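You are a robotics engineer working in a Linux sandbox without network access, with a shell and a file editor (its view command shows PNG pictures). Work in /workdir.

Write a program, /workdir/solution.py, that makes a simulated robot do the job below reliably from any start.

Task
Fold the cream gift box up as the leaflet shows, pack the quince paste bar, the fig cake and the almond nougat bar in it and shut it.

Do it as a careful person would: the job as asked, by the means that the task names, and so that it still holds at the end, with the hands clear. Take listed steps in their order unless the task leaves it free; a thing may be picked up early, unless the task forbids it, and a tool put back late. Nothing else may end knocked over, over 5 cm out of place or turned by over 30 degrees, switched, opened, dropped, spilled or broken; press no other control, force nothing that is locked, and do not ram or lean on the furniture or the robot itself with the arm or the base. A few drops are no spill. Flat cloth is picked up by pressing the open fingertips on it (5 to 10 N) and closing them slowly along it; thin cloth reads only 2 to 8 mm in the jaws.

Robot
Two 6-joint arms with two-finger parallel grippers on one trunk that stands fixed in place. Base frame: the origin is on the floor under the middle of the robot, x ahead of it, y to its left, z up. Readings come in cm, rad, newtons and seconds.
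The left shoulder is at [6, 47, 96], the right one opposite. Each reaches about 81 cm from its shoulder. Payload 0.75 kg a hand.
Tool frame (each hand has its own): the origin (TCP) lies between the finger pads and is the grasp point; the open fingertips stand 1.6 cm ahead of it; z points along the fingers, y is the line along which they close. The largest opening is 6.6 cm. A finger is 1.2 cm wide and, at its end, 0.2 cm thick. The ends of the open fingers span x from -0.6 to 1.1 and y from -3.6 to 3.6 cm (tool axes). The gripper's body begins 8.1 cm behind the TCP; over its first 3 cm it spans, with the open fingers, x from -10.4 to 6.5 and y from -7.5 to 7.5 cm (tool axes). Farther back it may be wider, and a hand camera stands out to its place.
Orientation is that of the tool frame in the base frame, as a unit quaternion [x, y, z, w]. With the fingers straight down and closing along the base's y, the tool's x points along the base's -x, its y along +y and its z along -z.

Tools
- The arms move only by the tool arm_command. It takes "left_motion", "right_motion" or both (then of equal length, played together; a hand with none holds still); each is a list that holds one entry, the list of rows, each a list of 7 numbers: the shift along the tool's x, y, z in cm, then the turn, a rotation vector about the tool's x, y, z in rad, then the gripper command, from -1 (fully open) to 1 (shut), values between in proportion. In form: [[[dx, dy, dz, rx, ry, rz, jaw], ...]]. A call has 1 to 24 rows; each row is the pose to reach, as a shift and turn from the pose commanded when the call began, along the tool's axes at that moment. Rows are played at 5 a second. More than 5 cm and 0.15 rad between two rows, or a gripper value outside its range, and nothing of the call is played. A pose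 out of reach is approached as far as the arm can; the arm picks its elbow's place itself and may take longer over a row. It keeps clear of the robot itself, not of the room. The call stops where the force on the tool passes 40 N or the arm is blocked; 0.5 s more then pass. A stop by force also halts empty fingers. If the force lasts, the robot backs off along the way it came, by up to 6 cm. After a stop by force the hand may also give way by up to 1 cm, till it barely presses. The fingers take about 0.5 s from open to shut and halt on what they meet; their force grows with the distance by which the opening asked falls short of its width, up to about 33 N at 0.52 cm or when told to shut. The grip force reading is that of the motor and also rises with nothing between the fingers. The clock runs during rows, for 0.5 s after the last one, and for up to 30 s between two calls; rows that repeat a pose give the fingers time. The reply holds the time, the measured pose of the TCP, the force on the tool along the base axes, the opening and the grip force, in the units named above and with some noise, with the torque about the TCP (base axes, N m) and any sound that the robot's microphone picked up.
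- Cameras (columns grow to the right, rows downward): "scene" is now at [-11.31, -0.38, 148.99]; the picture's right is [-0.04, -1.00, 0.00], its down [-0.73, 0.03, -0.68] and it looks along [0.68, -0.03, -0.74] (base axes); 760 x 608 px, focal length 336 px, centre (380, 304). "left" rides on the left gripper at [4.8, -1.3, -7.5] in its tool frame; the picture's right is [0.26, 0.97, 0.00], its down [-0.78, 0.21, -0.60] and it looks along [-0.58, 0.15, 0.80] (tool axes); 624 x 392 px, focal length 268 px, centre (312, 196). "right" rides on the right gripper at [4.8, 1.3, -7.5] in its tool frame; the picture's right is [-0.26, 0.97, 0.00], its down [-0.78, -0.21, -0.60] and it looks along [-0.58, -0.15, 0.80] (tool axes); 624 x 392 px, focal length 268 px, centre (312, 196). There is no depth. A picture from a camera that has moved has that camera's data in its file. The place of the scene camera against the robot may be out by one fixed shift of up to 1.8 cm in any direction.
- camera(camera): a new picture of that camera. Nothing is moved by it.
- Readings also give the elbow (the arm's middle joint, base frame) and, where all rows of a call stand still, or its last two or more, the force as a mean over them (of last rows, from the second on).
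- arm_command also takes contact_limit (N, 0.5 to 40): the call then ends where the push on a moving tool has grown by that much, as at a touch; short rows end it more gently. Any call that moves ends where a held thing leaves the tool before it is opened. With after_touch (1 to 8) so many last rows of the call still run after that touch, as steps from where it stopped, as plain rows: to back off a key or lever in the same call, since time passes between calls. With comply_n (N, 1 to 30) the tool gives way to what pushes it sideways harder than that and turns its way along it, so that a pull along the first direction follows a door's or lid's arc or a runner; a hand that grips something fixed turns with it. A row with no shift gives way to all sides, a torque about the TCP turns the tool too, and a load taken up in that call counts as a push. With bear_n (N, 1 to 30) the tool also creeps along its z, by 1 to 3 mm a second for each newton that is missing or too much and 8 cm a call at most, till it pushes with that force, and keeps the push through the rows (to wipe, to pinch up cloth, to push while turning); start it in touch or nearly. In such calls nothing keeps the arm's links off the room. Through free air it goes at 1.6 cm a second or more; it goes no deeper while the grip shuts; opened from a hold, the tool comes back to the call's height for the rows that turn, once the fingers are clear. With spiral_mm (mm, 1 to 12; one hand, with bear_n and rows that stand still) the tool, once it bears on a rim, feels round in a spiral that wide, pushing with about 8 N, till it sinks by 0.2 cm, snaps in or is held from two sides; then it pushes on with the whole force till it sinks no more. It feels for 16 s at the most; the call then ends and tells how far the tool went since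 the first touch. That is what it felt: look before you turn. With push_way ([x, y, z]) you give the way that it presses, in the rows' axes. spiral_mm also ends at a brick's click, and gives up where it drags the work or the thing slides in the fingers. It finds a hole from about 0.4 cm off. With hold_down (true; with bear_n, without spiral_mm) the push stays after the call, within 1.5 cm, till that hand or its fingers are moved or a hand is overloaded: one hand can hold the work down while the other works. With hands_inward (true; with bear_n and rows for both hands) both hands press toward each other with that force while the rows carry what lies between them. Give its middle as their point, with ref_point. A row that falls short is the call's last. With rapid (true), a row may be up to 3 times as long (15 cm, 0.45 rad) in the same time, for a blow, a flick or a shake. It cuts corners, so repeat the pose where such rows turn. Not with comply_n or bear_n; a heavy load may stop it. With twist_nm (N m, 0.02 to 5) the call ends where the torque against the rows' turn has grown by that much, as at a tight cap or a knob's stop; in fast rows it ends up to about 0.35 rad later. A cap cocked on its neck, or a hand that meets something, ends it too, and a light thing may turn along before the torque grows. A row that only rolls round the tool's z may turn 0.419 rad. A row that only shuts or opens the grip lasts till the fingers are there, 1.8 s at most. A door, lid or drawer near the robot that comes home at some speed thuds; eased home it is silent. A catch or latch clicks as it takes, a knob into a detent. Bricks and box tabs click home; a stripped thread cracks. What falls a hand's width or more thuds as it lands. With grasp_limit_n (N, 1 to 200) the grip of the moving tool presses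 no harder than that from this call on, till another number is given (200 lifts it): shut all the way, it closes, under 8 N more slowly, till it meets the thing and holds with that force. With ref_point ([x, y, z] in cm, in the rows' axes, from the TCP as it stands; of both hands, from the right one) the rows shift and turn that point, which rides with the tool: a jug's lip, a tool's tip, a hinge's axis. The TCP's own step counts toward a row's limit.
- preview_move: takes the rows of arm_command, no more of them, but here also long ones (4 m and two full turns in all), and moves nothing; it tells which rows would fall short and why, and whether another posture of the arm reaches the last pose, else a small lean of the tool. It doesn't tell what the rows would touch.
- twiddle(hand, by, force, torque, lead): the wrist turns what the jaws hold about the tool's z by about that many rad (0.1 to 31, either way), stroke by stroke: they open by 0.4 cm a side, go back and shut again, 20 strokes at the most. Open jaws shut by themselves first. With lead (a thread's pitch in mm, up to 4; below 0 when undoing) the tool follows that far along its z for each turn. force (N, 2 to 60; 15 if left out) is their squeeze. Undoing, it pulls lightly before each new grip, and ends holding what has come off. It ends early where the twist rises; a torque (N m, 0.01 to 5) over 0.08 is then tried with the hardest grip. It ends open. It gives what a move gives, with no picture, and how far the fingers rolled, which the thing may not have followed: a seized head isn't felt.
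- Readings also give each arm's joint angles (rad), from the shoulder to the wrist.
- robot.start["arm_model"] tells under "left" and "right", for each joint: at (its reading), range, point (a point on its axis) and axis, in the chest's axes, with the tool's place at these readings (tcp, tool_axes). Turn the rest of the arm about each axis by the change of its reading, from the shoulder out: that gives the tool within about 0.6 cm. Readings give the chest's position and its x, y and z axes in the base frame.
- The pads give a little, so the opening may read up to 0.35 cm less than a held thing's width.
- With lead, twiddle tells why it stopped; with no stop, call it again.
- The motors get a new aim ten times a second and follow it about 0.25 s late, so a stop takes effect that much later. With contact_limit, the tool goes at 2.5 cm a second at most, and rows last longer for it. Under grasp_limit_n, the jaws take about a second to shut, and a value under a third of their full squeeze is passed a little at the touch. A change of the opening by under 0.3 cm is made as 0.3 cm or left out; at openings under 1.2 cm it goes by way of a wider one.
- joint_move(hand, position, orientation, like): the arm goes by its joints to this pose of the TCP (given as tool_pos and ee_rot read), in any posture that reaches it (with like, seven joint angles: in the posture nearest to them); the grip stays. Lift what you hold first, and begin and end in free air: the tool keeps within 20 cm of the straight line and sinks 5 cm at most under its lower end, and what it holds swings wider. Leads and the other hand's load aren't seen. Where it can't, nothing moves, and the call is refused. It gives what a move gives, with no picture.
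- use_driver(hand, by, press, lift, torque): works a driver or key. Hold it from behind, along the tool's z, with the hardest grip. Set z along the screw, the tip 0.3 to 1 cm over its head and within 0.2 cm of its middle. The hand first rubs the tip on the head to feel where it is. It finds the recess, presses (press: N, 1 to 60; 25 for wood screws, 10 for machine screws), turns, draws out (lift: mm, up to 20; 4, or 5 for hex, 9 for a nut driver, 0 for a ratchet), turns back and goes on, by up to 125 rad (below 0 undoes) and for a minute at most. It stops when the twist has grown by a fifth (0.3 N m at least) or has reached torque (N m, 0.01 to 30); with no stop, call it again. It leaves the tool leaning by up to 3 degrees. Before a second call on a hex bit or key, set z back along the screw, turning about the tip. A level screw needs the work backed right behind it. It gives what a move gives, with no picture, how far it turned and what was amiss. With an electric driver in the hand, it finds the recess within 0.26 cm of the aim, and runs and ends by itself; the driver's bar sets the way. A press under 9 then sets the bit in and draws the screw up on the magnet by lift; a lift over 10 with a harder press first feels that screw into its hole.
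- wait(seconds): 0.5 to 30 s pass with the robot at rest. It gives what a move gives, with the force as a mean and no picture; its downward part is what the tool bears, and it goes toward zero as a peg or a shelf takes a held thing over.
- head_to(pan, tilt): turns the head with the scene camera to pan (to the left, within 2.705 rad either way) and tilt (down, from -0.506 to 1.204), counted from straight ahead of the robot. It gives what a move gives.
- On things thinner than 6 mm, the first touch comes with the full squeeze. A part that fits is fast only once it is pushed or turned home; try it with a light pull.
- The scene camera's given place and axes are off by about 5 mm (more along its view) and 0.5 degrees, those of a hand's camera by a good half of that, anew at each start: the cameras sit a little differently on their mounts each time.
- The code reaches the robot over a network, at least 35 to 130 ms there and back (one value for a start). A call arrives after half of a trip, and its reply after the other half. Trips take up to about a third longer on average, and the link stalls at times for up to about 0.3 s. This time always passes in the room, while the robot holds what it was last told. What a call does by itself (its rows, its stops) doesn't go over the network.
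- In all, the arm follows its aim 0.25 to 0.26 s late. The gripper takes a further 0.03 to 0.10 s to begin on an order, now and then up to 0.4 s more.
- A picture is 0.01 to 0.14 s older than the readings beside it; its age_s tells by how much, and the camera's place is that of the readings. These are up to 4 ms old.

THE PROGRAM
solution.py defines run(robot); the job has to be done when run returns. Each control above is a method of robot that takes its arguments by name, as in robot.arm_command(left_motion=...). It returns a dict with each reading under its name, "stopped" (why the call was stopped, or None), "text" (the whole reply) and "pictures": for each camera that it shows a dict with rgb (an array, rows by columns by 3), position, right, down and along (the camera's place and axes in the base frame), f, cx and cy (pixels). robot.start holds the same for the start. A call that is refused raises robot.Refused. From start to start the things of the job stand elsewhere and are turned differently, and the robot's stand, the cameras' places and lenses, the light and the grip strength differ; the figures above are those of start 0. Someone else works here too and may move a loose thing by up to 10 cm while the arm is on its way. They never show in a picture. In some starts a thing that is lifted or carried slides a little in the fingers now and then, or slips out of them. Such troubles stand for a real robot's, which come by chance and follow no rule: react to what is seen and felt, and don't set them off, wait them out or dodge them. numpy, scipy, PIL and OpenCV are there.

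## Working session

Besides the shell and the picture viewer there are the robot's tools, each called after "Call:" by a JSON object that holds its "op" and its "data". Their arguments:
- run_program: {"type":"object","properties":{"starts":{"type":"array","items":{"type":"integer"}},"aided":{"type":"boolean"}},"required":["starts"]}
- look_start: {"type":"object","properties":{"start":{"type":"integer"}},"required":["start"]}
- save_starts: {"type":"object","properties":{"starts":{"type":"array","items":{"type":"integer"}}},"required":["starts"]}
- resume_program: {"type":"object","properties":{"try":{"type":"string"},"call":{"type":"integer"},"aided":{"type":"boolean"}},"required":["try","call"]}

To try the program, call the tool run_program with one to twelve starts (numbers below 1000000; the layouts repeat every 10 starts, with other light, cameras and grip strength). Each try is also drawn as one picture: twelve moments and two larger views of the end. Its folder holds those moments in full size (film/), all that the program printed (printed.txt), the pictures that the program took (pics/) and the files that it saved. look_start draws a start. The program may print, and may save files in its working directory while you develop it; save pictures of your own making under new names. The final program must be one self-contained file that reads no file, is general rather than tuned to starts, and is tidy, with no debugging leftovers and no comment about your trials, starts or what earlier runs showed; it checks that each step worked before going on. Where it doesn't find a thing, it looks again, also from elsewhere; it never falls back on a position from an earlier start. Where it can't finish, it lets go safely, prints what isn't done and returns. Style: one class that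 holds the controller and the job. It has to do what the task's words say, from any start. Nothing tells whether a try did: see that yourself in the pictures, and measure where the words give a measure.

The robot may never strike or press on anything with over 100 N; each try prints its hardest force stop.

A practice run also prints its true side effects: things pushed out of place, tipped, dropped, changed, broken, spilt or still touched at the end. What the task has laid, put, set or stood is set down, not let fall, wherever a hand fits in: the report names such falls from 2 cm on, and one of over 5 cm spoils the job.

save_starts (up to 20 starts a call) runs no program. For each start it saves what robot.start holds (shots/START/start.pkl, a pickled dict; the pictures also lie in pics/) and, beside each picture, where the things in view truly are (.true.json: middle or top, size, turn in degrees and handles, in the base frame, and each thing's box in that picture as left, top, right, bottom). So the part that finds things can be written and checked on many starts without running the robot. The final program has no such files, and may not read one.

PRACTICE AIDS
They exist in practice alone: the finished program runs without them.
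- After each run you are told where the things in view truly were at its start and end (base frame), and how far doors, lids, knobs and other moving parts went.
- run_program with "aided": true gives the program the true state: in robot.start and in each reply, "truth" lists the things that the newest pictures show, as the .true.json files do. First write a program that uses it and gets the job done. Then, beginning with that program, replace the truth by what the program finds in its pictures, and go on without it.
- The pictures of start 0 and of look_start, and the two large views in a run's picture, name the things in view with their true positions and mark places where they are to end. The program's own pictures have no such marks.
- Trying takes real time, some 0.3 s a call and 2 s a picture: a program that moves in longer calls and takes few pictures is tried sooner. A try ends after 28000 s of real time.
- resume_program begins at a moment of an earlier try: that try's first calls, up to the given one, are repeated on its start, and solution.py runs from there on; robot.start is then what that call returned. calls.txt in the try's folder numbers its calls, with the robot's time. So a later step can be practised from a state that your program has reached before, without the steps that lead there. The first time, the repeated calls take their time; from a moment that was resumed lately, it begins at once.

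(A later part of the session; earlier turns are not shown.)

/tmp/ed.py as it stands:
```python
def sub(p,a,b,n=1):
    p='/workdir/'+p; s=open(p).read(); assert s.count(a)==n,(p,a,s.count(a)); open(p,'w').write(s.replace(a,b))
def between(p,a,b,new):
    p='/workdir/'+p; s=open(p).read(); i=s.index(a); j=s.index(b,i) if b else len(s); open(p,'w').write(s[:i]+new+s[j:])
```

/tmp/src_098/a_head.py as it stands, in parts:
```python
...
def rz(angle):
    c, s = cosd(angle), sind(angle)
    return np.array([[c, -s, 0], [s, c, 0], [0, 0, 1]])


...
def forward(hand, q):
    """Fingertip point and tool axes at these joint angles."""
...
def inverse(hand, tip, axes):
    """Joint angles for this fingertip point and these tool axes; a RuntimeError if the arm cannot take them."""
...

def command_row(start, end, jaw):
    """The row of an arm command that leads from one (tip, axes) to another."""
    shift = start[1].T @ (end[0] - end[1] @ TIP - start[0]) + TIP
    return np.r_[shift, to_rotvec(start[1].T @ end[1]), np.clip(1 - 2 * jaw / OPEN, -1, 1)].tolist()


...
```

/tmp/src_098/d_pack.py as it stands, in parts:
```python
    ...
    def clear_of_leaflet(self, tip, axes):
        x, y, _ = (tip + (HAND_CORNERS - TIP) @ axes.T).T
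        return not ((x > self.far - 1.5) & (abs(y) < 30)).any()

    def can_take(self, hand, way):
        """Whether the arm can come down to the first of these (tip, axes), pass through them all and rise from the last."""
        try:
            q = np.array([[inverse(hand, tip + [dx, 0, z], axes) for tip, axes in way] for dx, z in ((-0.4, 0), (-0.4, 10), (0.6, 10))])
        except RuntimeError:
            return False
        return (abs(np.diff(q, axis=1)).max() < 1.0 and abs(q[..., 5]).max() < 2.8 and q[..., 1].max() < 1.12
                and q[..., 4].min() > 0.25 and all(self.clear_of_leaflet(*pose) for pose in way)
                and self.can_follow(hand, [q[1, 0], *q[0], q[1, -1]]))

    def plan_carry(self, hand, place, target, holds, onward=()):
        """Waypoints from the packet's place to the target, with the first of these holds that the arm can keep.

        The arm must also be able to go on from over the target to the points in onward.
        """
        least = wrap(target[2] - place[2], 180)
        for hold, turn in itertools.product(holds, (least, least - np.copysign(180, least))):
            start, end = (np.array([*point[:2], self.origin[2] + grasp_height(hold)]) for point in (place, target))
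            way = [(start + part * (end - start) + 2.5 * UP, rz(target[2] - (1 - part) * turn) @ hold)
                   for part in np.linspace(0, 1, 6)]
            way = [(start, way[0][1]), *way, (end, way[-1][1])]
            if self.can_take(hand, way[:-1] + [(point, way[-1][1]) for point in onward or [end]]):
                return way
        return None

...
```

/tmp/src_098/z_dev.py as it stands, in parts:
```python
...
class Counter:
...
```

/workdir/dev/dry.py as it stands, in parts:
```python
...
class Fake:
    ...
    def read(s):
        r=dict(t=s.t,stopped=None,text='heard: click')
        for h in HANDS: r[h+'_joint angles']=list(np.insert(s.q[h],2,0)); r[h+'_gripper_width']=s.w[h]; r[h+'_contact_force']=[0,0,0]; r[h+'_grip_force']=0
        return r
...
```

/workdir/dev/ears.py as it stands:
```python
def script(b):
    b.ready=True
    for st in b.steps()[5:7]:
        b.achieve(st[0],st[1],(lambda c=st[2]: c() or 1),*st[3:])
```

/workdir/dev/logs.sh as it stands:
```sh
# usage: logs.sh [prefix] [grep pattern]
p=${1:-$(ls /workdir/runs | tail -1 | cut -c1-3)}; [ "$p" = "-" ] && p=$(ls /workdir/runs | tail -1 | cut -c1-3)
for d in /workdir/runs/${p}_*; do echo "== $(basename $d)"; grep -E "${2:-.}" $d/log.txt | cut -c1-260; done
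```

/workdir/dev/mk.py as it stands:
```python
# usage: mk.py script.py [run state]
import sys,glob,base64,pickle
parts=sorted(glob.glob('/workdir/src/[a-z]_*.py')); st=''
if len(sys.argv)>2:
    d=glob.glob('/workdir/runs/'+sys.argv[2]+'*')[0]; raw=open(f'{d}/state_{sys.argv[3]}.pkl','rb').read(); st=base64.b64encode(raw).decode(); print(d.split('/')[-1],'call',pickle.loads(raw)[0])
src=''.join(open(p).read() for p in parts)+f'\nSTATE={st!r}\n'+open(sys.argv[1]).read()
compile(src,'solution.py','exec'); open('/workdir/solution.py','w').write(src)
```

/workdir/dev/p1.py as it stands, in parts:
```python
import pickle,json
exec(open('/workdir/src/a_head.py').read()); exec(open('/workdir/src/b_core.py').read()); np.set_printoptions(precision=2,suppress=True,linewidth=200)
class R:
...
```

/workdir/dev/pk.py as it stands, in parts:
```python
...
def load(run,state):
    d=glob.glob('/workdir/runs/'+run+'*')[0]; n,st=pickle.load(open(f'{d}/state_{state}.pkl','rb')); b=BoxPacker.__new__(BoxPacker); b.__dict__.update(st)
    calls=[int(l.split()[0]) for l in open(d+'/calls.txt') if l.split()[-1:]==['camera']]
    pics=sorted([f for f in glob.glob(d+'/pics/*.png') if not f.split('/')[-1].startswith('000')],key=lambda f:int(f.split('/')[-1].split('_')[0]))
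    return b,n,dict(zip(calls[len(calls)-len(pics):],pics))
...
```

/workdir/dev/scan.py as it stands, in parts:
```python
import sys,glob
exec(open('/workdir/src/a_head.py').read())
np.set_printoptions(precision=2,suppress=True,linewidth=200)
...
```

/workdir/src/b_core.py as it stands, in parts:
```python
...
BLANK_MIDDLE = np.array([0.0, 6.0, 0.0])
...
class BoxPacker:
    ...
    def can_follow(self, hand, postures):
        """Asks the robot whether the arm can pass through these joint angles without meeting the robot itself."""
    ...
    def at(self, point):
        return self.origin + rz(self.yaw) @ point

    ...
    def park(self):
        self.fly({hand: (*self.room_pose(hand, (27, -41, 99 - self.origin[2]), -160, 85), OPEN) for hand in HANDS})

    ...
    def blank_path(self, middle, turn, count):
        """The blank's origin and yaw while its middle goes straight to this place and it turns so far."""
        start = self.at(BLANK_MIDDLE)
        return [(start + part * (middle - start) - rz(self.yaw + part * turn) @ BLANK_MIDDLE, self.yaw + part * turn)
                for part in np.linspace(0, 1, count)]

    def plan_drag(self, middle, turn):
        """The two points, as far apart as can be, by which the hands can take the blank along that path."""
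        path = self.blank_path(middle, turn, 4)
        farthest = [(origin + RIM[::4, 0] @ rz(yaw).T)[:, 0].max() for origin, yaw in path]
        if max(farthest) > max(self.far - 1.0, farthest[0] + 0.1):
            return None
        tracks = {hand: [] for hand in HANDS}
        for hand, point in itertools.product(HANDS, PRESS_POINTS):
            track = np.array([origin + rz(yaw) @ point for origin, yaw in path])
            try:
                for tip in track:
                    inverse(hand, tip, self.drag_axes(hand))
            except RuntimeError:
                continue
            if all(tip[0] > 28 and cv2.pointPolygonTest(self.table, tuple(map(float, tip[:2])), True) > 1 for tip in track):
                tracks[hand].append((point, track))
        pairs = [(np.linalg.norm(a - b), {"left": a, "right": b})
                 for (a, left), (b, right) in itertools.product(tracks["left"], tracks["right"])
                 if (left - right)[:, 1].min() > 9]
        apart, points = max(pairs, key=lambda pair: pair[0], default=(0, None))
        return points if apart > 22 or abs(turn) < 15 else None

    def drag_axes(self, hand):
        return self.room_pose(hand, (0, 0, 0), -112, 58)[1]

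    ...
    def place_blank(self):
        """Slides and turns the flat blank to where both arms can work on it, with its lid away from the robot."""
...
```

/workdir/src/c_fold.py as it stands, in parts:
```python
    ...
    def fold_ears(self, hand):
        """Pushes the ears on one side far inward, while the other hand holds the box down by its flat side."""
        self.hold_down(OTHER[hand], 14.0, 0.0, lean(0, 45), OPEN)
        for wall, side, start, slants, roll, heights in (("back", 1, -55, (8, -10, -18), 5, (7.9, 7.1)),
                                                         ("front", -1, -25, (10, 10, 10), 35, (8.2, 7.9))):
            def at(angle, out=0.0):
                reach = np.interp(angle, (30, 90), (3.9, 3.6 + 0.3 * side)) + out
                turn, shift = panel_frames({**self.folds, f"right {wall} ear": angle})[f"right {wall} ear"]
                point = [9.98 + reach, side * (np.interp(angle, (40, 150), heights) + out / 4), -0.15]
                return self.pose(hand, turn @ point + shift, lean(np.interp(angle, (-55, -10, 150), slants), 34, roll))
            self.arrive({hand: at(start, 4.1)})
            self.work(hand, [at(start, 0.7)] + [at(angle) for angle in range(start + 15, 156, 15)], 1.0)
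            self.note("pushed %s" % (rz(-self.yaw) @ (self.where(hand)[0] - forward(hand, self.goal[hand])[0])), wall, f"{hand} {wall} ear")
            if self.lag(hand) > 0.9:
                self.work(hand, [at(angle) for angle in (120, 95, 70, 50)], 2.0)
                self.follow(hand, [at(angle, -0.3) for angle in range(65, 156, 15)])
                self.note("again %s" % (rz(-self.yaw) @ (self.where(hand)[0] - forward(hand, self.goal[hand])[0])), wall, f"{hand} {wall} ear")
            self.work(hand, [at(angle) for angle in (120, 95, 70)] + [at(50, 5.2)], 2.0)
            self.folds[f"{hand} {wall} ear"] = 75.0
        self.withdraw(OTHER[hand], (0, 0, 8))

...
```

Call:
{"op": "resume_program", "data": {"try": "101_start68", "call": 203, "aided": true}}

```text
start 68: the program ran to its end; ended at 410 s after 60 calls; force stops 0; side effects: none; picture: runs/107_start68/film.png
truly, at the start (base frame, cm): cream gift box middle [35.8, -1.9, 74.1], turned -126.0 degrees; quince paste bar middle [28.2, 29.0, 75.0], turned -36.0 degrees; cream gift box inside top [36.2, -2.1, 74.3], turned -126.0 degrees; fig cake middle [62.7, 31.8, 75.0], turned -33.0 degrees; almond nougat bar middle [37.6, -28.0, 75.0], turned 18.0 degrees; cream gift box left front ear middle [36.4, 13.1, 74.1], turned to -0.0 degrees (shut 90.0, open 0.0); cream gift box left inner wall middle [46.9, 13.5, 74.1], turned to 0.0 degrees (shut 90.0, open 0.0); cream gift box left wall top middle [45.2, 11.1, 74.1], turned to 0.0 degrees (shut 90.0, open 0.0); cream gift box left outer wall middle [43.4, 8.7, 74.1], turned to -0.0 degrees (shut 90.0, open 0.0); cream gift box right outer wall middle [28.3, -12.4, 74.1], turned to -0.0 degrees (shut 90.0, open 0.0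); cream gift box right back ear middle [35.2, -16.9, 74.1], turned to 0.0 degrees (shut 90.0, open 0.0); cream gift box front wall middle [29.0, 3.0, 74.1], turned to 0.0 degrees (shut 90.0, open 0.0); cream gift box right wall top middle [26.5, -14.9, 74.1], turned to 0.0 degrees (shut 90.0, open 0.0); cream gift box left back ear middle [49.9, 3.4, 74.1], turned to 0.0 degrees (shut 90.0, open 0.0); cream gift box right inner wall middle [24.8, -17.2, 74.1], turned to 0.0 degrees (shut 90.0, open 0.0); cream gift box back wall middle [42.7, -6.8, 74.1], turned to -0.0 degrees (shut 90.0, open 0.0)
truly, at the end (base frame, cm): cream gift box middle [37.1, 0.0, 74.2], turned -89.0 degrees; quince paste bar middle [33.5, 45.9, 75.0], turned 50.0 degrees; cream gift box inside top [37.5, 0.0, 74.3], turned -89.0 degrees; fig cake middle [55.1, 45.1, 75.0], turned -130.0 degrees; almond nougat bar middle [37.2, -46.2, 75.0], turned -50.0 degrees; cream gift box right lid wing middle [42.8, -11.1, 85.2], turned to -0.0 degrees (shut 90.0, open 0.0); cream gift box left lid wing middle [42.6, 11.1, 85.2], turned to -0.4 degrees (shut 90.0, open 0.0); cream gift box left inner wall middle [36.9, 18.9, 74.2], turned to 0.0 degrees (shut 90.0, open 0.0); cream gift box right inner wall middle [37.3, -18.9, 74.2], turned to -0.0 degrees (shut 90.0, open 0.0); cream gift box left front ear middle [32.2, 10.6, 77.5], turned to 74.5 degrees (shut 90.0, open 0.0); cream gift box right front ear middle [32.4, -10.7, 77.5], turned to 75.9 degrees (shut 90.0, open 0.0); cream gift box left wall top middle [37.0, 16.0, 74.2], turned to 0.4 degrees (shut 90.0, open 0.0); cream gift box right wall top middle [37.3, -16.0, 74.2], turned to 0.7 degrees (shut 90.0, open 0.0); cream gift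 box left outer wall middle [37.0, 13.0, 74.2], turned to -0.0 degrees (shut 90.0, open 0.0); cream gift box right outer wall middle [37.2, -13.0, 74.2], turned to 0.0 degrees (shut 90.0, open 0.0); cream gift box left back ear middle [40.4, 10.6, 76.7], turned to 77.1 degrees (shut 90.0, open 0.0)
truly, parts that move: cream gift box left front ear turns from 90 (shut) to 0 (open) degrees: -0 at the start, -1.2 to 147.9 on the way, 74.5 at the end; cream gift box left inner wall turns from 90 (shut) to 0 (open) degrees: 0 at the start, 0 to 0 on the way, 0 at the end; cream gift box left wall top turns from 90 (shut) to 0 (open) degrees: 0 at the start, 0 to 0.4 on the way, 0.4 at the end; cream gift box left outer wall turns from 90 (shut) to 0 (open) degrees: -0 at the start, -0 to 0.6 on the way, -0 at the end; cream gift box right outer wall turns from 90 (shut) to 0 (open) degrees: -0 at the start, -0.1 to -0 on the way, 0 at the end; cream gift box right back ear turns from 90 (shut) to 0 (open) degrees: 0 at the start, -37.8 to 157.7 on the way, 79.9 at the end; cream gift box front wall turns from 90 (shut) to 0 (open) degrees: 0 at the start, 0 to 77.4 on the way, 61.9 at the end; cream gift box right wall top turns from 90 (shut) to 0 (open) degrees: 0 at the start, 0 to 0.8 on the way, 0.7 at the end
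```

```bash
cd /workdir && sh dev/logs.sh -
```

```text
== 107_start68
#208 325s    pinched 0.19 front:76 box [34.6, -0.8, 74.4] -85.0 tilt 2 F [-4 -3  0] [-5  4 -5]
#215 331s    INSPECT at [37.4  0. ] err [0.49 0.13] -0.2 front:72/? Rfe:12/5 back:90/?
#227 353s    pushed [-0.2  -0.35 -0.08] back:89 Lbe:152 box [36.9, -0.1, 74.1] -89.0 F [-5 -5  4] [ 6 -6 25]
#231 361s    pushed [-0.33  0.3   0.05] front:64 Lfe:148 box [36.9, -0.1, 74.1] -89.0 F [0 1 3] [ 6 -6 26]
#239 370s    INSPECT at [37.6  0.3] err [0.58 0.25] 0.7 front:65/? Rfe:12/5 back:90/? Lbe:80/77 Lfe:78/74
#239 370s MARK folding_left_ears
#251 393s    pushed [ 0.21 -0.06 -0.07] back:88 Rbe:158 box [37.1, 0.0, 74.1] -89.0 F [-3 -3 23] [ 4 -4  4]
#255 402s    pushed [0.36 0.34 0.  ] front:62 Rfe:151 box [37.1, 0.0, 74.1] -89.0 F [-3 -2 23] [0 3 2]
#263 410s    INSPECT at [37.7  0.1] err [0.57 0.12] -0.3 front:62/? Rfe:68/76 back:88/? Rbe:82/?
#263 410s MARK folding_right_ears
```

```bash
cd /workdir && python3 dev/dry.py 2>&1 | grep -v '^#' | tail -20; tail -12 /tmp/dry/log.txt; for d in runs/101_* runs/083_*; do echo $d; grep -E "pushed.*fe:|pinched" $d/log.txt | cut -c1-60 | sed -n '4,8p' | tr '\n' '|'; echo; done; python3 dev/mk.py dev/ears.py 083_start23 folding_back_wall
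```

```text
dry ok, calls 58 time 87
   #247 TEXT ['heard: click']
#250 69s    pushed [0. 0. 0.] back:? Rbe:? box 0 0 F [0 0 0] [0 0 0]
   #251 TEXT ['heard: click']
   #252 TEXT ['heard: click']
   #253 TEXT ['heard: click']
#256 78s    pushed [0. 0. 0.] front:? Rfe:? box 0 0 F [0 0 0] [0 0 0]
   #257 TEXT ['heard: click']
   #258 TEXT ['heard: click']
   #259 TEXT ['heard: click']
   #260 TEXT ['heard: click']
   #261 TEXT ['heard: click']
#261 87s MARK folding_right_ears
runs/101_start61
#172 260s    pinched 0.27 front:79 back:3 Lwing:37 box [36.0|#232 379s    pushed front:65 Lfe:155 box [36.8, -0.9, 74.1] |#256 420s    pushed front:65 Rfe:157 box [36.9, -0.9, 74.1] |#269 437s    pinched 0.19 front:74 box [36.6, -1.0, 74.5] -9|#295 474s    pinched 0.19 front:75 box [36.8, -0.2, 74.5] -9|
runs/101_start64
#178 283s    pinched 0.22 front:81 back:3 Lwing:34 box [35.7|#227 380s    pinched 0.20 front:74 box [35.2, -0.7, 74.5] -8|#250 417s    pushed front:67 Lfe:151 box [36.7, 0.3, 74.1] -|#274 460s    pushed front:65 Rfe:157 box [37.0, 0.3, 74.1] -|#287 478s    pinched 0.20 front:74 box [36.9, 0.2, 74.5] -89|
runs/101_start65
#178 282s    pinched 0.21 front:80 back:3 Lwing:35 box [36.3|#227 377s    pinched 0.18 front:73 box [35.3, -0.8, 74.6] -8|#250 413s    pushed front:67 Lfe:144 box [37.4, -0.2, 74.1] |#274 454s    pushed front:66 Rfe:156 box [37.5, -0.2, 74.1] |#287 472s    pinched 0.18 front:74 box [37.2, -0.3, 74.5] -8|
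runs/101_start68
#159 230s    pinched 0.34 front:81 back:3 Lwing:36 box [35.9|#208 326s    pinched 0.19 front:76 box [34.4, -0.7, 74.4] -8|#231 362s    pushed front:~67 Lfe:-1 box [34.6, 0.5, 74.1] -|#244 380s    pinched 0.19 front:74 box [34.5, 0.4, 74.5] -81|#267 415s    pushed front:67 Lfe:121 box [36.8, -0.1, 74.1] |
runs/101_start69
#198 305s    pinched 0.57 front:80 back:3 Lwing:35 box [36.8|#247 402s    pinched 0.19 front:73 box [35.6, -0.1, 74.6] -8|#270 439s    pushed front:67 Lfe:147 box [37.5, 0.0, 74.1] -|#294 481s    pushed front:65 Rfe:155 box [37.5, 0.0, 74.1] -|#307 499s    pinched 0.19 front:74 box [37.5, -0.1, 74.5] -9|
runs/083_start20
#186 295s    pinched 0.40 front:79 back:3 Lwing:34 box [36.0|#232 388s    pinched 0.20 front:73 box [35.2, -0.5, 74.6] -8|#266 442s    pinched 0.20 front:74 box [39.2, -0.9, 74.6] -9|#290 482s    pushed front:54 Lfe:107 box [37.1, 0.2, 74.1] -|#315 527s    pushed front:57 Lfe:151 box [37.1, 0.2, 74.1] -|
runs/083_start21
#192 320s    pinched 0.51 front:80 back:3 Lwing:34 box [36.0|#238 415s    pinched 0.18 front:74 box [34.6, -0.6, 74.5] -8|#262 457s    pushed front:68 Lfe:152 box [36.8, 0.0, 74.1] -|#287 505s    pushed front:67 Rfe:156 box [36.9, 0.0, 74.1] -|#300 524s    pinched 0.18 front:74 box [36.5, -0.1, 74.5] -8|
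runs/083_start22
#156 248s    pinched 0.20 front:81 back:3 Lwing:34 box [34.1|#178 282s    pinched 0.20 front:73 box [33.8, -0.4, 74.6] -8|#214 359s    pinched 0.20 front:74 box [34.8, 0.8, 74.5] -86|#238 401s    pushed front:67 Lfe:157 box [36.5, 0.6, 74.1] -|#263 449s    pushed front:66 Rfe:156 box [36.6, 0.6, 74.1] -|
runs/083_start23
#160 244s    pinched 0.22 front:81 back:3 Lwing:35 box [35.8|#218 368s    pushed front:~60 Lfe:-1 box [34.2, -0.2, 74.1] |#231 389s    pinched 0.19 front:75 box [33.7, -0.4, 74.5] -8|#255 430s    pushed front:68 Lfe:132 box [36.7, 0.3, 74.1] -|#280 477s    pushed front:67 Rfe:155 box [36.8, 0.4, 74.2] -|
runs/083_start24
#191 313s    pinched 0.20 front:80 back:3 Lwing:34 box [36.0|#237 406s    pinched 0.18 front:74 box [34.6, -0.5, 74.5] -8|#261 445s    pushed front:67 Lfe:153 box [36.8, 0.2, 74.1] -|#286 490s    pushed front:67 Rfe:152 box [36.9, 0.2, 74.2] -|#299 509s    pinched 0.18 front:73 box [36.7, 0.1, 74.6] -89|
runs/083_start25
#197 348s    pinched 0.19 front:79 back:3 Lwing:35 box [36.7|#255 473s    pushed front:64 Lfe:152 box [36.8, -0.8, 74.1] |#280 520s    pushed front:67 Rfe:132 box [36.9, -0.8, 74.1] |#293 540s    pinched 0.19 front:73 box [36.9, -1.0, 74.6] -8|#319 579s    pinched 0.19 front:74 box [37.2, -0.2, 74.5] -9|
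runs/083_start26
#155 229s    pinched 0.35 front:80 back:4 Lwing:36 box [35.8|#201 324s    pinched 0.19 front:74 box [34.3, -0.1, 74.6] -8|#235 381s    pinched 0.19 front:74 box [39.4, -1.1, 74.5] -9|#259 422s    pushed front:54 Lfe:107 box [37.2, 0.1, 74.1] -|#284 469s    pushed front:57 Lfe:158 box [37.3, 0.2, 74.1] -|
runs/083_start27
#148 223s    pinched 0.20 front:82 back:2 Lwing:34 box [36.5|#194 318s    pinched 0.20 front:76 box [35.2, -0.2, 74.3] -8|#218 360s    pushed front:68 Lfe:151 box [37.6, 0.3, 74.1] -|#243 407s    pushed front:66 Rfe:153 box [37.7, 0.3, 74.1] -|#256 427s    pinched 0.20 front:75 box [37.2, 0.2, 74.5] -88|
runs/083_start28
#157 234s    pinched 0.29 front:80 back:3 Lwing:36 box [36.1|#203 326s    pinched 0.21 front:75 box [35.5, -1.2, 74.5] -8|#227 365s    pushed front:68 Lfe:126 box [37.3, -0.4, 74.1] |#252 410s    pushed front:66 Rfe:150 box [37.3, -0.4, 74.2] |#265 430s    pinched 0.21 front:74 box [37.4, -0.4, 74.5] -8|
runs/083_start29
#163 246s    pinched 0.37 front:80 back:3 Lwing:37 box [36.7|#209 339s    pinched 0.18 front:74 box [35.3, -1.0, 74.5] -8|#233 379s    pushed front:68 Lfe:150 box [37.4, -0.2, 74.1] |#258 425s    pushed front:66 Rfe:154 box [37.4, -0.2, 74.2] |#271 444s    pinched 0.18 front:74 box [37.3, -0.3, 74.5] -9|
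083_start23 call 201
```

Call:
{"op": "resume_program", "data": {"try": "083_start23", "call": 201, "aided": true}}

```text
start 23: the program ran to its end; ended at 418 s after 48 calls; force stops 0; side effects: none; picture: runs/108_start23/film.png
truly, at the start (base frame, cm): cream gift box middle [30.9, 16.6, 74.1], turned -117.0 degrees; quince paste bar middle [55.1, 33.1, 75.0], turned -3.0 degrees; cream gift box inside top [31.3, 16.5, 74.3], turned -117.0 degrees; fig cake middle [33.7, 40.4, 75.0], turned 36.0 degrees; almond nougat bar middle [23.1, -28.1, 75.0], turned 67.0 degrees; cream gift box right outer wall middle [25.0, 5.0, 74.1], turned to -0.0 degrees (shut 90.0, open 0.0); cream gift box right back ear middle [32.6, 1.7, 74.1], turned to 0.0 degrees (shut 90.0, open 0.0); cream gift box right wall top middle [23.7, 2.4, 74.1], turned to 0.0 degrees (shut 90.0, open 0.0); cream gift box right inner wall middle [22.4, -0.2, 74.1], turned to 0.0 degrees (shut 90.0, open 0.0); cream gift box right lid wing middle [40.9, -0.9, 74.1], turned to 0.0 degrees (shut 90.0, open 0.0); cream gift box back wall middle [38.4, 12.9, 74.1], turned to -0.0 degrees (shut 90.0, open 0.0); cream gift box front wall middle [23.4, 20.4, 74.1], turned to 0.0 degrees (shut 90.0, open 0.0); cream gift box lid middle [45.8, 9.1, 74.1], turned to -0.0 degrees (shut 90.0, open 0.0); cream gift box left inner wall middle [39.4, 33.5, 74.1], turned to 0.0 degrees (shut 90.0, open 0.0); cream gift box left wall top middle [38.1, 30.9, 74.1], turned to 0.0 degrees (shut 90.0, open 0.0); cream gift box left front ear middle [29.2, 31.5, 74.1], turned to -0.0 degrees (shut 90.0, open 0.0)
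truly, at the end (base frame, cm): cream gift box middle [36.5, -0.5, 74.2], turned -90.0 degrees; quince paste bar middle [55.5, 45.9, 75.0], turned 50.0 degrees; cream gift box inside top [36.9, -0.5, 74.3], turned -90.0 degrees; fig cake middle [34.6, 46.0, 75.0], turned 50.0 degrees; almond nougat bar middle [33.5, -45.6, 75.0], turned -50.0 degrees; cream gift box left lid wing middle [41.8, 10.6, 85.2], turned to 13.1 degrees (shut 90.0, open 0.0); cream gift box right lid wing middle [42.2, -11.6, 85.2], turned to 0.2 degrees (shut 90.0, open 0.0); cream gift box left inner wall middle [36.5, 18.5, 74.2], turned to 0.7 degrees (shut 90.0, open 0.0); cream gift box right inner wall middle [36.5, -19.4, 74.2], turned to -0.0 degrees (shut 90.0, open 0.0); cream gift box left front ear middle [31.7, 10.0, 77.5], turned to 78.3 degrees (shut 90.0, open 0.0); cream gift box right front ear middle [31.7, -11.0, 77.5], turned to 77.3 degrees (shut 90.0, open 0.0); cream gift box left wall top middle [36.5, 15.5, 74.2], turned to 1.2 degrees (shut 90.0, open 0.0); cream gift box right wall top middle [36.5, -16.4, 74.2], turned to 0.8 degrees (shut 90.0, open 0.0); cream gift box left outer wall middle [36.5, 12.5, 74.1], turned to -0.0 degrees (shut 90.0, open 0.0); cream gift box left back ear middle [39.9, 10.0, 76.8], turned to 78.8 degrees (shut 90.0, open 0.0); cream gift box right outer wall middle [36.5, -13.5, 74.2], turned to 0.0 degrees (shut 90.0, open 0.0)
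truly, parts that move: cream gift box right outer wall turns from 90 (shut) to 0 (open) degrees: -0 at the start, -0.1 to 0.9 on the way, 0 at the end; cream gift box right back ear turns from 90 (shut) to 0 (open) degrees: 0 at the start, -68.1 to 157.4 on the way, 80.4 at the end; cream gift box right wall top turns from 90 (shut) to 0 (open) degrees: 0 at the start, -0.1 to 0.9 on the way, 0.8 at the end; cream gift box right inner wall turns from 90 (shut) to 0 (open) degrees: 0 at the start, 0 to 0.1 on the way, -0 at the end; cream gift box right lid wing turns from 90 (shut) to 0 (open) degrees: 0 at the start, 0 to 0.2 on the way, 0.2 at the end; cream gift box back wall turns from 90 (shut) to 0 (open) degrees: -0 at the start, -0 to 94.1 on the way, 87.1 at the end; cream gift box front wall turns from 90 (shut) to 0 (open) degrees: 0 at the start, 0 to 138 on the way, 62.6 at the end; cream gift box lid turns from 90 (shut) to 0 (open) degrees: -0 at the start, -0 to 16.7 on the way, 5.4 at the end
```

```bash
cd /workdir && sh dev/logs.sh -
```

```text
== 108_start23
#213 355s    pushed [-0.1  -0.18  0.1 ] back:90 Lbe:154 box [36.4, -0.5, 74.2] -90.0 F [-5 -5  4] [ 2 -3 21]
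#217 364s    pushed [-0.13  0.42  0.25] front:62 Lfe:153 box [36.5, -0.5, 74.1] -90.0 F [-1  1  2] [ 3 -3 20]
#225 373s    INSPECT at [37.2 -0.7] err [ 0.7  -0.18] -0.8 front:62/? Rfe:12/4 back:90/? Lbe:82/79 Lfe:86/78
#225 373s MARK folding_left_ears
#237 399s    pushed [0.18 0.02 0.28] back:87 Rbe:157 box [36.5, -0.5, 74.2] -90.0 F [ 0  0 23] [ 3 -5  4]
#241 408s    pushed [0.36 0.38 0.17] front:63 Rfe:152 box [36.5, -0.5, 74.2] -90.0 F [-1  1 22] [0 2 2]
#249 417s    INSPECT at [37.2 -0.7] err [ 0.66 -0.22] -0.6 front:62/? Rfe:84/77 back:86/? Rbe:82/? Lfe:86/78
#249 417s MARK folding_right_ears
```

```bash
cd /workdir && sed -i 's/35, (8.2, 7.9))/35, (8.2, 7.8))/' src/c_fold.py && python3 dev/mk.py dev/ears.py 083_start25 folding_back_wall
```

```text
083_start25 call 238
```

Call:
{"op": "resume_program", "data": {"try": "083_start25", "call": 238, "aided": true}}

```text
start 25: the program ran to its end; ended at 523 s after 48 calls; force stops 0; side effects: none; picture: runs/109_start25/film.png
truly, at the start (base frame, cm): cream gift box middle [48.5, 5.8, 74.1], turned 57.0 degrees; quince paste bar middle [44.2, 40.0, 75.0], turned -64.0 degrees; cream gift box inside top [48.2, 6.1, 74.3], turned 57.0 degrees; fig cake middle [32.2, 31.6, 75.0], turned 17.0 degrees; almond nougat bar middle [43.9, -26.6, 75.0], turned 55.0 degrees; cream gift box left back ear middle [34.8, -0.2, 74.1], turned to 0.0 degrees (shut 90.0, open 0.0); cream gift box left inner wall middle [38.2, -10.0, 74.1], turned to 0.0 degrees (shut 90.0, open 0.0); cream gift box left wall top middle [39.8, -7.6, 74.1], turned to 0.0 degrees (shut 90.0, open 0.0); cream gift box left lid wing middle [28.4, 5.7, 74.1], turned to 0.0 degrees (shut 90.0, open 0.0); cream gift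 box left outer wall middle [41.5, -5.1, 74.1], turned to -0.0 degrees (shut 90.0, open 0.0); cream gift box left front ear middle [48.7, -9.2, 74.1], turned to -0.0 degrees (shut 90.0, open 0.0); cream gift box back wall middle [41.5, 10.4, 74.1], turned to -0.0 degrees (shut 90.0, open 0.0); cream gift box lid middle [34.6, 14.9, 74.1], turned to -0.0 degrees (shut 90.0, open 0.0); cream gift box tuck flap middle [28.0, 19.2, 74.1], turned to -0.0 degrees (shut 90.0, open 0.0); cream gift box right lid wing middle [40.5, 24.3, 74.1], turned to 0.0 degrees (shut 90.0, open 0.0); cream gift box front wall middle [55.6, 1.3, 74.1], turned to 0.0 degrees (shut 90.0, open 0.0)
truly, at the end (base frame, cm): cream gift box middle [37.0, -0.9, 74.2], turned -89.0 degrees; quince paste bar middle [44.5, 45.5, 75.0], turned -130.0 degrees; cream gift box inside top [37.4, -0.9, 74.3], turned -89.0 degrees; fig cake middle [56.3, 45.5, 75.0], turned 50.0 degrees; almond nougat bar middle [43.0, -46.3, 75.0], turned 130.0 degrees; cream gift box left lid wing middle [41.8, 10.3, 85.1], turned to 12.3 degrees (shut 90.0, open 0.0); cream gift box right lid wing middle [42.6, -11.9, 85.2], turned to 0.3 degrees (shut 90.0, open 0.0); cream gift box left inner wall middle [36.7, 18.0, 74.2], turned to 0.0 degrees (shut 90.0, open 0.0); cream gift box right inner wall middle [37.3, -19.8, 74.2], turned to -0.1 degrees (shut 90.0, open 0.0); cream gift box right front ear middle [32.5, -11.5, 77.5], turned to 76.8 degrees (shut 90.0, open 0.0); cream gift box left front ear middle [32.2, 9.4, 77.5], turned to 81.7 degrees (shut 90.0, open 0.0); cream gift box left wall top middle [36.7, 15.1, 74.2], turned to 0.4 degrees (shut 90.0, open 0.0); cream gift box right wall top middle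 [37.3, -16.9, 74.2], turned to 0.7 degrees (shut 90.0, open 0.0); cream gift box right outer wall middle [37.2, -13.9, 74.2], turned to 0.0 degrees (shut 90.0, open 0.0); cream gift box left outer wall middle [36.8, 12.1, 74.2], turned to -0.0 degrees (shut 90.0, open 0.0); cream gift box right back ear middle [40.5, -11.2, 76.7], turned to 81.0 degrees (shut 90.0, open 0.0)
truly, parts that move: cream gift box left back ear turns from 90 (shut) to 0 (open) degrees: 0 at the start, -38.6 to 157.1 on the way, 80.1 at the end; cream gift box left inner wall turns from 90 (shut) to 0 (open) degrees: 0 at the start, 0 to 0.1 on the way, 0 at the end; cream gift box left wall top turns from 90 (shut) to 0 (open) degrees: 0 at the start, 0 to 0.4 on the way, 0.4 at the end; cream gift box left lid wing turns from 90 (shut) to 0 (open) degrees: 0 at the start, 0 to 35.4 on the way, 12.3 at the end; cream gift box left outer wall turns from 90 (shut) to 0 (open) degrees: -0 at the start, -0.1 to 0.1 on the way, -0 at the end; cream gift box left front ear turns from 90 (shut) to 0 (open) degrees: -0 at the start, -2.5 to 159.8 on the way, 81.7 at the end; cream gift box back wall turns from 90 (shut) to 0 (open) degrees: -0 at the start, -0 to 88.2 on the way, 88.2 at the end; cream gift box lid turns from 90 (shut) to 0 (open) degrees: -0 at the start, -0 to 21.3 on the way, 7.2 at the end
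```

```bash
cd /workdir && sh dev/logs.sh -; grep -E "DRAG|CAL|TRUE|PRINT" runs/101_start65/log.txt | cut -c1-200 | head -30; cat runs/100_start65/printed.txt; cat runs/100_start65/calls.txt | sed -n 60,140p | cut -c1-150
```

```text
== 109_start25
#250 460s    pushed [-0.12 -0.01 -0.04] back:88 Lbe:157 box [36.8, -0.8, 74.1] -89.0 F [-4 -6  3] [ 3 -5 21]
#254 469s    pushed [-0.25  0.24 -0.1 ] front:62 Lfe:160 box [36.8, -0.8, 74.1] -89.0 F [-3 -2  4] [ 2 -4 21]
#262 478s    INSPECT at [36.8 -0.4] err [-0.02  0.36] -0.2 front:62/? back:88/? Lbe:84/80 Lfe:88/82
#262 478s MARK folding_left_ears
#274 504s    pushed [ 0.17 -0.01  0.09] back:88 Rbe:158 box [36.9, -0.8, 74.1] -89.0 F [-5 -5 24] [ 4 -4  4]
#278 513s    pushed [0.32 0.54 0.11] front:63 Rfe:151 box [36.9, -0.8, 74.1] -89.0 F [-5 -4 24] [0 2 3]
#286 522s    INSPECT at [36.9 -0.6] err [-0.05  0.31] -0.2 front:64/? Rfe:83/77 back:87/? Rbe:79/81
#286 522s MARK folding_right_ears
#14 15s CAL n {'left': 3, 'right': 3, 'scene': 1} chi 0.71 max 2.6 box [48.65  6.3  74.09] 56.9 cpu 0.6
#14 15s TRUE cal [48.5, 5.8, 74.1] 57.0 0 {}
#62 86s DRAG from [48.65  6.3 ] 57 turn -24 to [40.  0.] {'left': [6.0, 24.5], 'right': [-12.7, -8.3]} far 66.5
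#69 103s DRAG from [46.95 -2.96] 42 turn -60 to [39.5  0. ] {'left': [6.0, 24.5], 'right': [-7.0, -8.4]} far 66.0
#76 120s DRAG from [41.99 -7.98] -4 turn -60 to [40.  0.] {'left': [-6.0, 24.5], 'right': [12.7, -8.3]} far 66.5
#84 138s DRAG from [ 43.88 -10.47] -36 turn -40 to [42.32  3.45] {'left': [-6.0, 24.5], 'right': [12.7, -8.3]} far 66.5
#92 157s DRAG from [42.26 -6.21] -54 turn -22 to [42.32  3.45] {'left': [-19.0, 0.0], 'right': [19.0, 0.0]} far 68.0
#114 189s CAL n {'left': 7, 'right': 7, 'scene': 2} chi 1.03 max 4.0 box [37.01  0.38 74.14] -72.9 cpu 0.6
#114 189s TRUE cal [37.1, 0.3, 74.2] -73.0 0 {}
#611 946s PRINT The box is folded, packed and shut.
laying out the work: a joint of the left arm is at its limit
laying out the work: a joint of the left arm is at its limit
laying out the work: a joint of the left arm is at its limit
laying out the work: a joint of the left arm is at its limit
Giving up, since laying out the work did not work. Not done: laying out the work, raising the front wall, folding the front wall, raising the back wall, folding the back wall, folding the left ears, folding the right ears, raising the left side, raising the right side, latching the left side, latching the right side, packing, creasing the lid's flaps, shutting the lid, pressing the lid home.
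60 90.6 s arm_command
61 92.0 s arm_command
62 93.7 s arm_command
63 98.2 s arm_command
64 100.2 s arm_command
65 103.5 s arm_command
66 103.5 s camera
67 106.7 s arm_command
68 108.1 s arm_command
69 109.6 s arm_command
70 115.0 s arm_command
71 117.0 s arm_command
72 120.2 s arm_command
73 120.3 s camera
74 123.6 s arm_command
75 124.9 s arm_command
76 126.7 s arm_command
77 132.1 s arm_command
78 133.2 s arm_command
79 135.3 s arm_command
80 138.7 s arm_command
81 138.8 s camera
82 142.3 s arm_command
83 143.8 s arm_command
84 145.4 s arm_command
85 149.8 s arm_command
86 154.2 s arm_command
87 155.2 s head_to
88 158.3 s arm_command
89 158.3 s camera
90 161.0 s arm_command
91 161.1 s camera
92 161.2 s camera
93 162.8 s arm_command
94 162.9 s camera
95 163.0 s camera
96 166.4 s arm_command
97 166.5 s camera
98 166.6 s camera
99 169.2 s arm_command
100 169.3 s camera
101 169.8 s camera
102 169.9 s camera
103 170.6 s camera
104 174.1 s arm_command
105 175.4 s arm_command
106 177.0 s arm_command
107 181.4 s arm_command
108 185.8 s arm_command
109 186.8 s head_to
110 189.8 s arm_command
111 189.8 s camera
112 192.5 s arm_command
113 192.6 s camera
114 192.7 s camera
115 194.3 s arm_command
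116 194.4 s camera
117 194.5 s camera
118 197.8 s arm_command
119 197.8 s camera
120 197.9 s camera
121 200.6 s arm_command
122 200.7 s camera
123 201.3 s camera
124 201.5 s camera
125 202.2 s camera
126 205.7 s arm_command
127 207.0 s arm_command
128 208.6 s arm_command
129 213.0 s arm_command
130 217.5 s arm_command
131 218.5 s head_to
132 221.5 s arm_command
133 221.5 s camera
134 224.3 s arm_command
135 224.3 s camera
136 224.4 s camera
137 226.1 s arm_command
138 226.1 s camera
139 226.2 s camera
140 229.5 s arm_command
```

```bash
cd /workdir && cat > dev/dragsim.py <<'E'
import glob,pickle,sys,collections,numpy as np
src=''.join(open(p).read() for p in sorted(glob.glob('/workdir/src/[a-y]_*.py'))); exec(src)
n,st=pickle.load(open('/workdir/runs/101_start65/state_cleared.pkl','rb'))
rng=np.random.default_rng(int(sys.argv[1]) if len(sys.argv)>1 else 0)
class Sim(BoxPacker):
    def __init__(s): s.__dict__.update(pickle.loads(pickle.dumps(st))); s.n=0
    def play(s,paths,**k):
        for h,p in paths.items():
            d=abs(np.diff([s.goal[h]]+[r[0] for r in p],axis=0)).max()
            if p[-1][2].any(): s.jump=max(s.jump,d)
            s.goal[h],s.jaw[h],s.push[h]=p[-1]
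        return True
    def where(s,h):
        t,a=forward(h,s.goal[h]); return t+rng.normal(0,0.4,3)*[1,1,0.2],a
    def find_blank(s): s.origin,s.yaw=s.true[0].copy(),s.true[1]
    def map_table(s,v): pass
    def drag(s,points,middle,turn):
        s.n+=1; m0,y0=s.at(BLANK_MIDDLE),s.yaw
        super().drag(points,middle,turn)
        k=rng.uniform(0.55,1.0) if abs(turn)>25 else rng.uniform(0.85,1); yaw=y0+k*turn; m=middle+rng.normal(0,1,3)*[1,1,0]*(0.3+abs(turn)*(1-k)/8)
        s.true=(m-rz(yaw)@BLANK_MIDDLE,yaw)
res=collections.Counter(); ns=[]; J=[]
for i in range(int(sys.argv[2]) if len(sys.argv)>2 else 150):
    b=Sim(); b.far=rng.choice([62.5,64,66.5,68]); b.jump=0
    yaw=rng.uniform(-180,180); m=np.array([rng.uniform(33,b.far-23),rng.uniform(-14,14),b.origin[2]])
    b.true=(m-rz(yaw)@BLANK_MIDDLE,yaw); first=b.true; b.park()
    try: b.place_blank(); res['ok']+=1; ns.append(b.n); J.append(b.jump)
    except RuntimeError as e: res[str(e)]+=1; print(str(e),'far',b.far,'from',first[0][:2].round(1),round(first[1]),'at',b.true[0][:2].round(1),round(b.true[1]),'drags',b.n)
print(res,'drags mean %.1f max %d'%(np.mean(ns),max(ns)),'jumps',np.sort(J)[-8:].round(2))
E
time python3 dev/dragsim.py 0 150
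```

```text
a joint of the left arm is at its limit far 62.5 from [42.  12.8] 78 at [42.  12.8] 78 drags 1
a joint of the right arm is at its limit far 62.5 from [33.7 16. ] -162 at [36.2  3. ] -126 drags 2
Counter({'ok': 148, 'a joint of the left arm is at its limit': 1, 'a joint of the right arm is at its limit': 1}) drags mean 2.8 max 5 jumps [0.1  0.11 0.11 0.11 0.12 0.12 0.12 0.13]
real	1m26.934s
user	1m25.644s
sys	0m0.196s
```

```bash
cd /workdir && python3 - <<'E'
exec(open('/tmp/ed.py').read())
sub('src/a_head.py','''def command_row(''','''def easy_postures(hand, way, rise):
    """Joint angles along these (tip, axes) and so far over them, or None where that takes the arm near a limit."""
    try:
        q = np.array([[inverse(hand, tip + [dx, 0, z], axes) for tip, axes in way]
                      for dx, z in ((-0.4, 0), (-0.4, rise), (0.6, rise))])
    except RuntimeError:
        return None
    easy = abs(np.diff(q, axis=1)).max() < 1.0 and abs(q[..., 5]).max() < 2.8
    return q if easy and q[..., 1].max() < 1.12 and q[..., 4].min() > 0.25 else None


def command_row(''')
between('src/d_pack.py','''        try:
            q = np.array([[inverse(hand, tip + [dx''','    def plan_carry','''        q = easy_postures(hand, way, 10.0)
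        return (q is not None and all(self.clear_of_leaflet(*pose) for pose in way)
                and self.can_follow(hand, [q[1, 0], *q[0], q[1, -1]]))

''')
sub('src/b_core.py','path = self.blank_path(middle, turn, 4)','path = self.blank_path(middle, turn, 5)')
between('src/b_core.py','''            try:
                for tip in track:
                    inverse''','        pairs = [','''            if (all(tip[0] > 28 and cv2.pointPolygonTest(self.table, tuple(map(float, tip[:2])), True) > 1 for tip in track)
                    and easy_postures(hand, [(tip, self.drag_axes(hand)) for tip in track], 7.5) is not None):
                tracks[hand].append((point, track))
''')
E
(python3 dev/dragsim.py 0 150 & python3 dev/dragsim.py 1 150 & python3 dev/dragsim.py 2 150; wait); nproc
```

```text
Counter({'ok': 150}) drags mean 2.8 max 6 jumps [0.08 0.08 0.08 0.08 0.08 0.08 0.08 0.08]
Counter({'ok': 150}) drags mean 2.9 max 5 jumps [0.08 0.08 0.08 0.08 0.08 0.09 0.09 0.09]
Counter({'ok': 150}) drags mean 3.0 max 6 jumps [0.08 0.08 0.08 0.08 0.08 0.08 0.08 0.09]
2
```

```bash
cd /workdir && ls shots | head -30 | tr '\n' ' '; for s in 0 1 2 3 4 5 6 7 8 9; do python3 - <<E
import json,glob
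f=glob.glob('/workdir/shots/$s/pics/*scene.true.json')+glob.glob('/workdir/shots/$s/*scene.true.json')
d=json.load(open(f[0])); d=d if isinstance(d,list) else d.get('things',d)
print($s,[(t.get('centre') or t.get('middle'),t.get('yaw')) for t in d if t['name']=='cream gift box'])
E
done; grep -h -m1 "DRAG" runs/083_*/log.txt runs/101_*/log.txt | grep -o "far .*" | sort | uniq -c
```

```text
0 1 10 11 12 13 14 15 16 17 18 19 2 20 21 22 23 24 25 26 27 28 29 3 4 5 6 7 8 9 0 [([48.4, -1.8, 74.1], 120.0)]
1 [([47.6, -7.7, 74.1], 72.0)]
2 [([36.6, -7.9, 74.1], -44.0)]
3 [([30.9, 16.6, 74.1], -117.0)]
4 [([41.7, 4.0, 74.1], 58.0)]
5 [([48.5, 5.8, 74.1], 57.0)]
6 [([31.7, 9.9, 74.1], -87.0)]
7 [([37.3, -10.1, 74.1], -60.0)]
8 [([35.8, -1.9, 74.1], -126.0)]
9 [([32.5, 8.6, 74.1], -163.0)]
      1 far 63.0
      3 far 64.5
      3 far 65.5
      1 far 66.0
      1 far 66.5
      1 far 67.5
      3 far 68.0
      1 far 68.5
      1 far 73.5
```

```bash
cd /workdir && sed -e 's|^    yaw=rng.uniform(-180,180); m=.*|    L=[([48.4,-1.8],120),([47.6,-7.7],72),([36.6,-7.9],-44),([30.9,16.6],-117),([41.7,4.0],58),([48.5,5.8],57),([31.7,9.9],-87),([37.3,-10.1],-60),([35.8,-1.9],-126),([32.5,8.6],-163)][i%10]; yaw=L[1]+rng.uniform(-15,15); m=np.array([*L[0],b.origin[2]])+rz(yaw)@BLANK_MIDDLE+rz(rng.uniform(0,360))@[rng.uniform(0,10),0,0]|' dev/dragsim.py > dev/dragsim2.py; (python3 dev/dragsim2.py 0 100 & python3 dev/dragsim2.py 1 100; wait)
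```

```text
a joint of the right arm is at its limit far 64.0 from [34.4 -0.4] -178 at [34.4 -0.4] -178 drags 1
Counter({'ok': 99, 'a joint of the right arm is at its limit': 1}) drags mean 2.8 max 5 jumps [0.08 0.08 0.08 0.08 0.08 0.08 0.08 0.08]
Counter({'ok': 100}) drags mean 2.8 max 6 jumps [0.08 0.08 0.08 0.08 0.08 0.08 0.08 0.08]
```

```bash
cd /workdir && sed -e "s|except RuntimeError as e: res|except RuntimeError as e: import traceback; traceback.print_exc(); print(b.goal, b.dbg); res|" -e "s|s.n+=1; m0|s.n+=1; s.dbg=(points,middle,turn); m0|" dev/dragsim2.py > /tmp/ds.py; (python3 /tmp/ds.py 0 100 2>&1 | tail -22 & python3 /tmp/ds.py 1 100 2>&1 | tail -22; wait)
```

```text
Traceback (most recent call last):
  File "/tmp/ds.py", line 27, in <module>
    try: b.place_blank(); res['ok']+=1; ns.append(b.n); J.append(b.jump)
         ~~~~~~~~~~~~~^^
  File "<string>", line 825, in place_blank
  File "/tmp/ds.py", line 19, in drag
    super().drag(points,middle,turn)
    ~~~~~~~~~~~~^^^^^^^^^^^^^^^^^^^^
  File "<string>", line 807, in drag
  File "<string>", line 543, in move_both
  File "<string>", line 470, in rows
  File "<string>", line 108, in inverse
RuntimeError: a joint of the right arm is at its limit
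{'left': array([ 0.50513993,  0.51872875,  2.09280874,  1.35346314,  0.34898792,
       -1.94272544]), 'right': array([ 0.62266449,  1.094734  ,  0.85938707,  0.42927179,  0.74884083,
       -0.81601069])} ({'left': array([-19. ,   0. ,   0.3]), 'right': array([-6. , 24.5,  0.3])}, array([37.5      ,  0.       , 74.0868598]), np.float64(60.0))
a joint of the right arm is at its limit far 64.0 from [34.4 -0.4] -178 at [34.4 -0.4] -178 drags 1
Counter({'ok': 99, 'a joint of the right arm is at its limit': 1}) drags mean 2.8 max 5 jumps [0.08 0.08 0.08 0.08 0.08 0.08 0.08 0.08]
Counter({'ok': 100}) drags mean 2.8 max 6 jumps [0.08 0.08 0.08 0.08 0.08 0.08 0.08 0.08]
```

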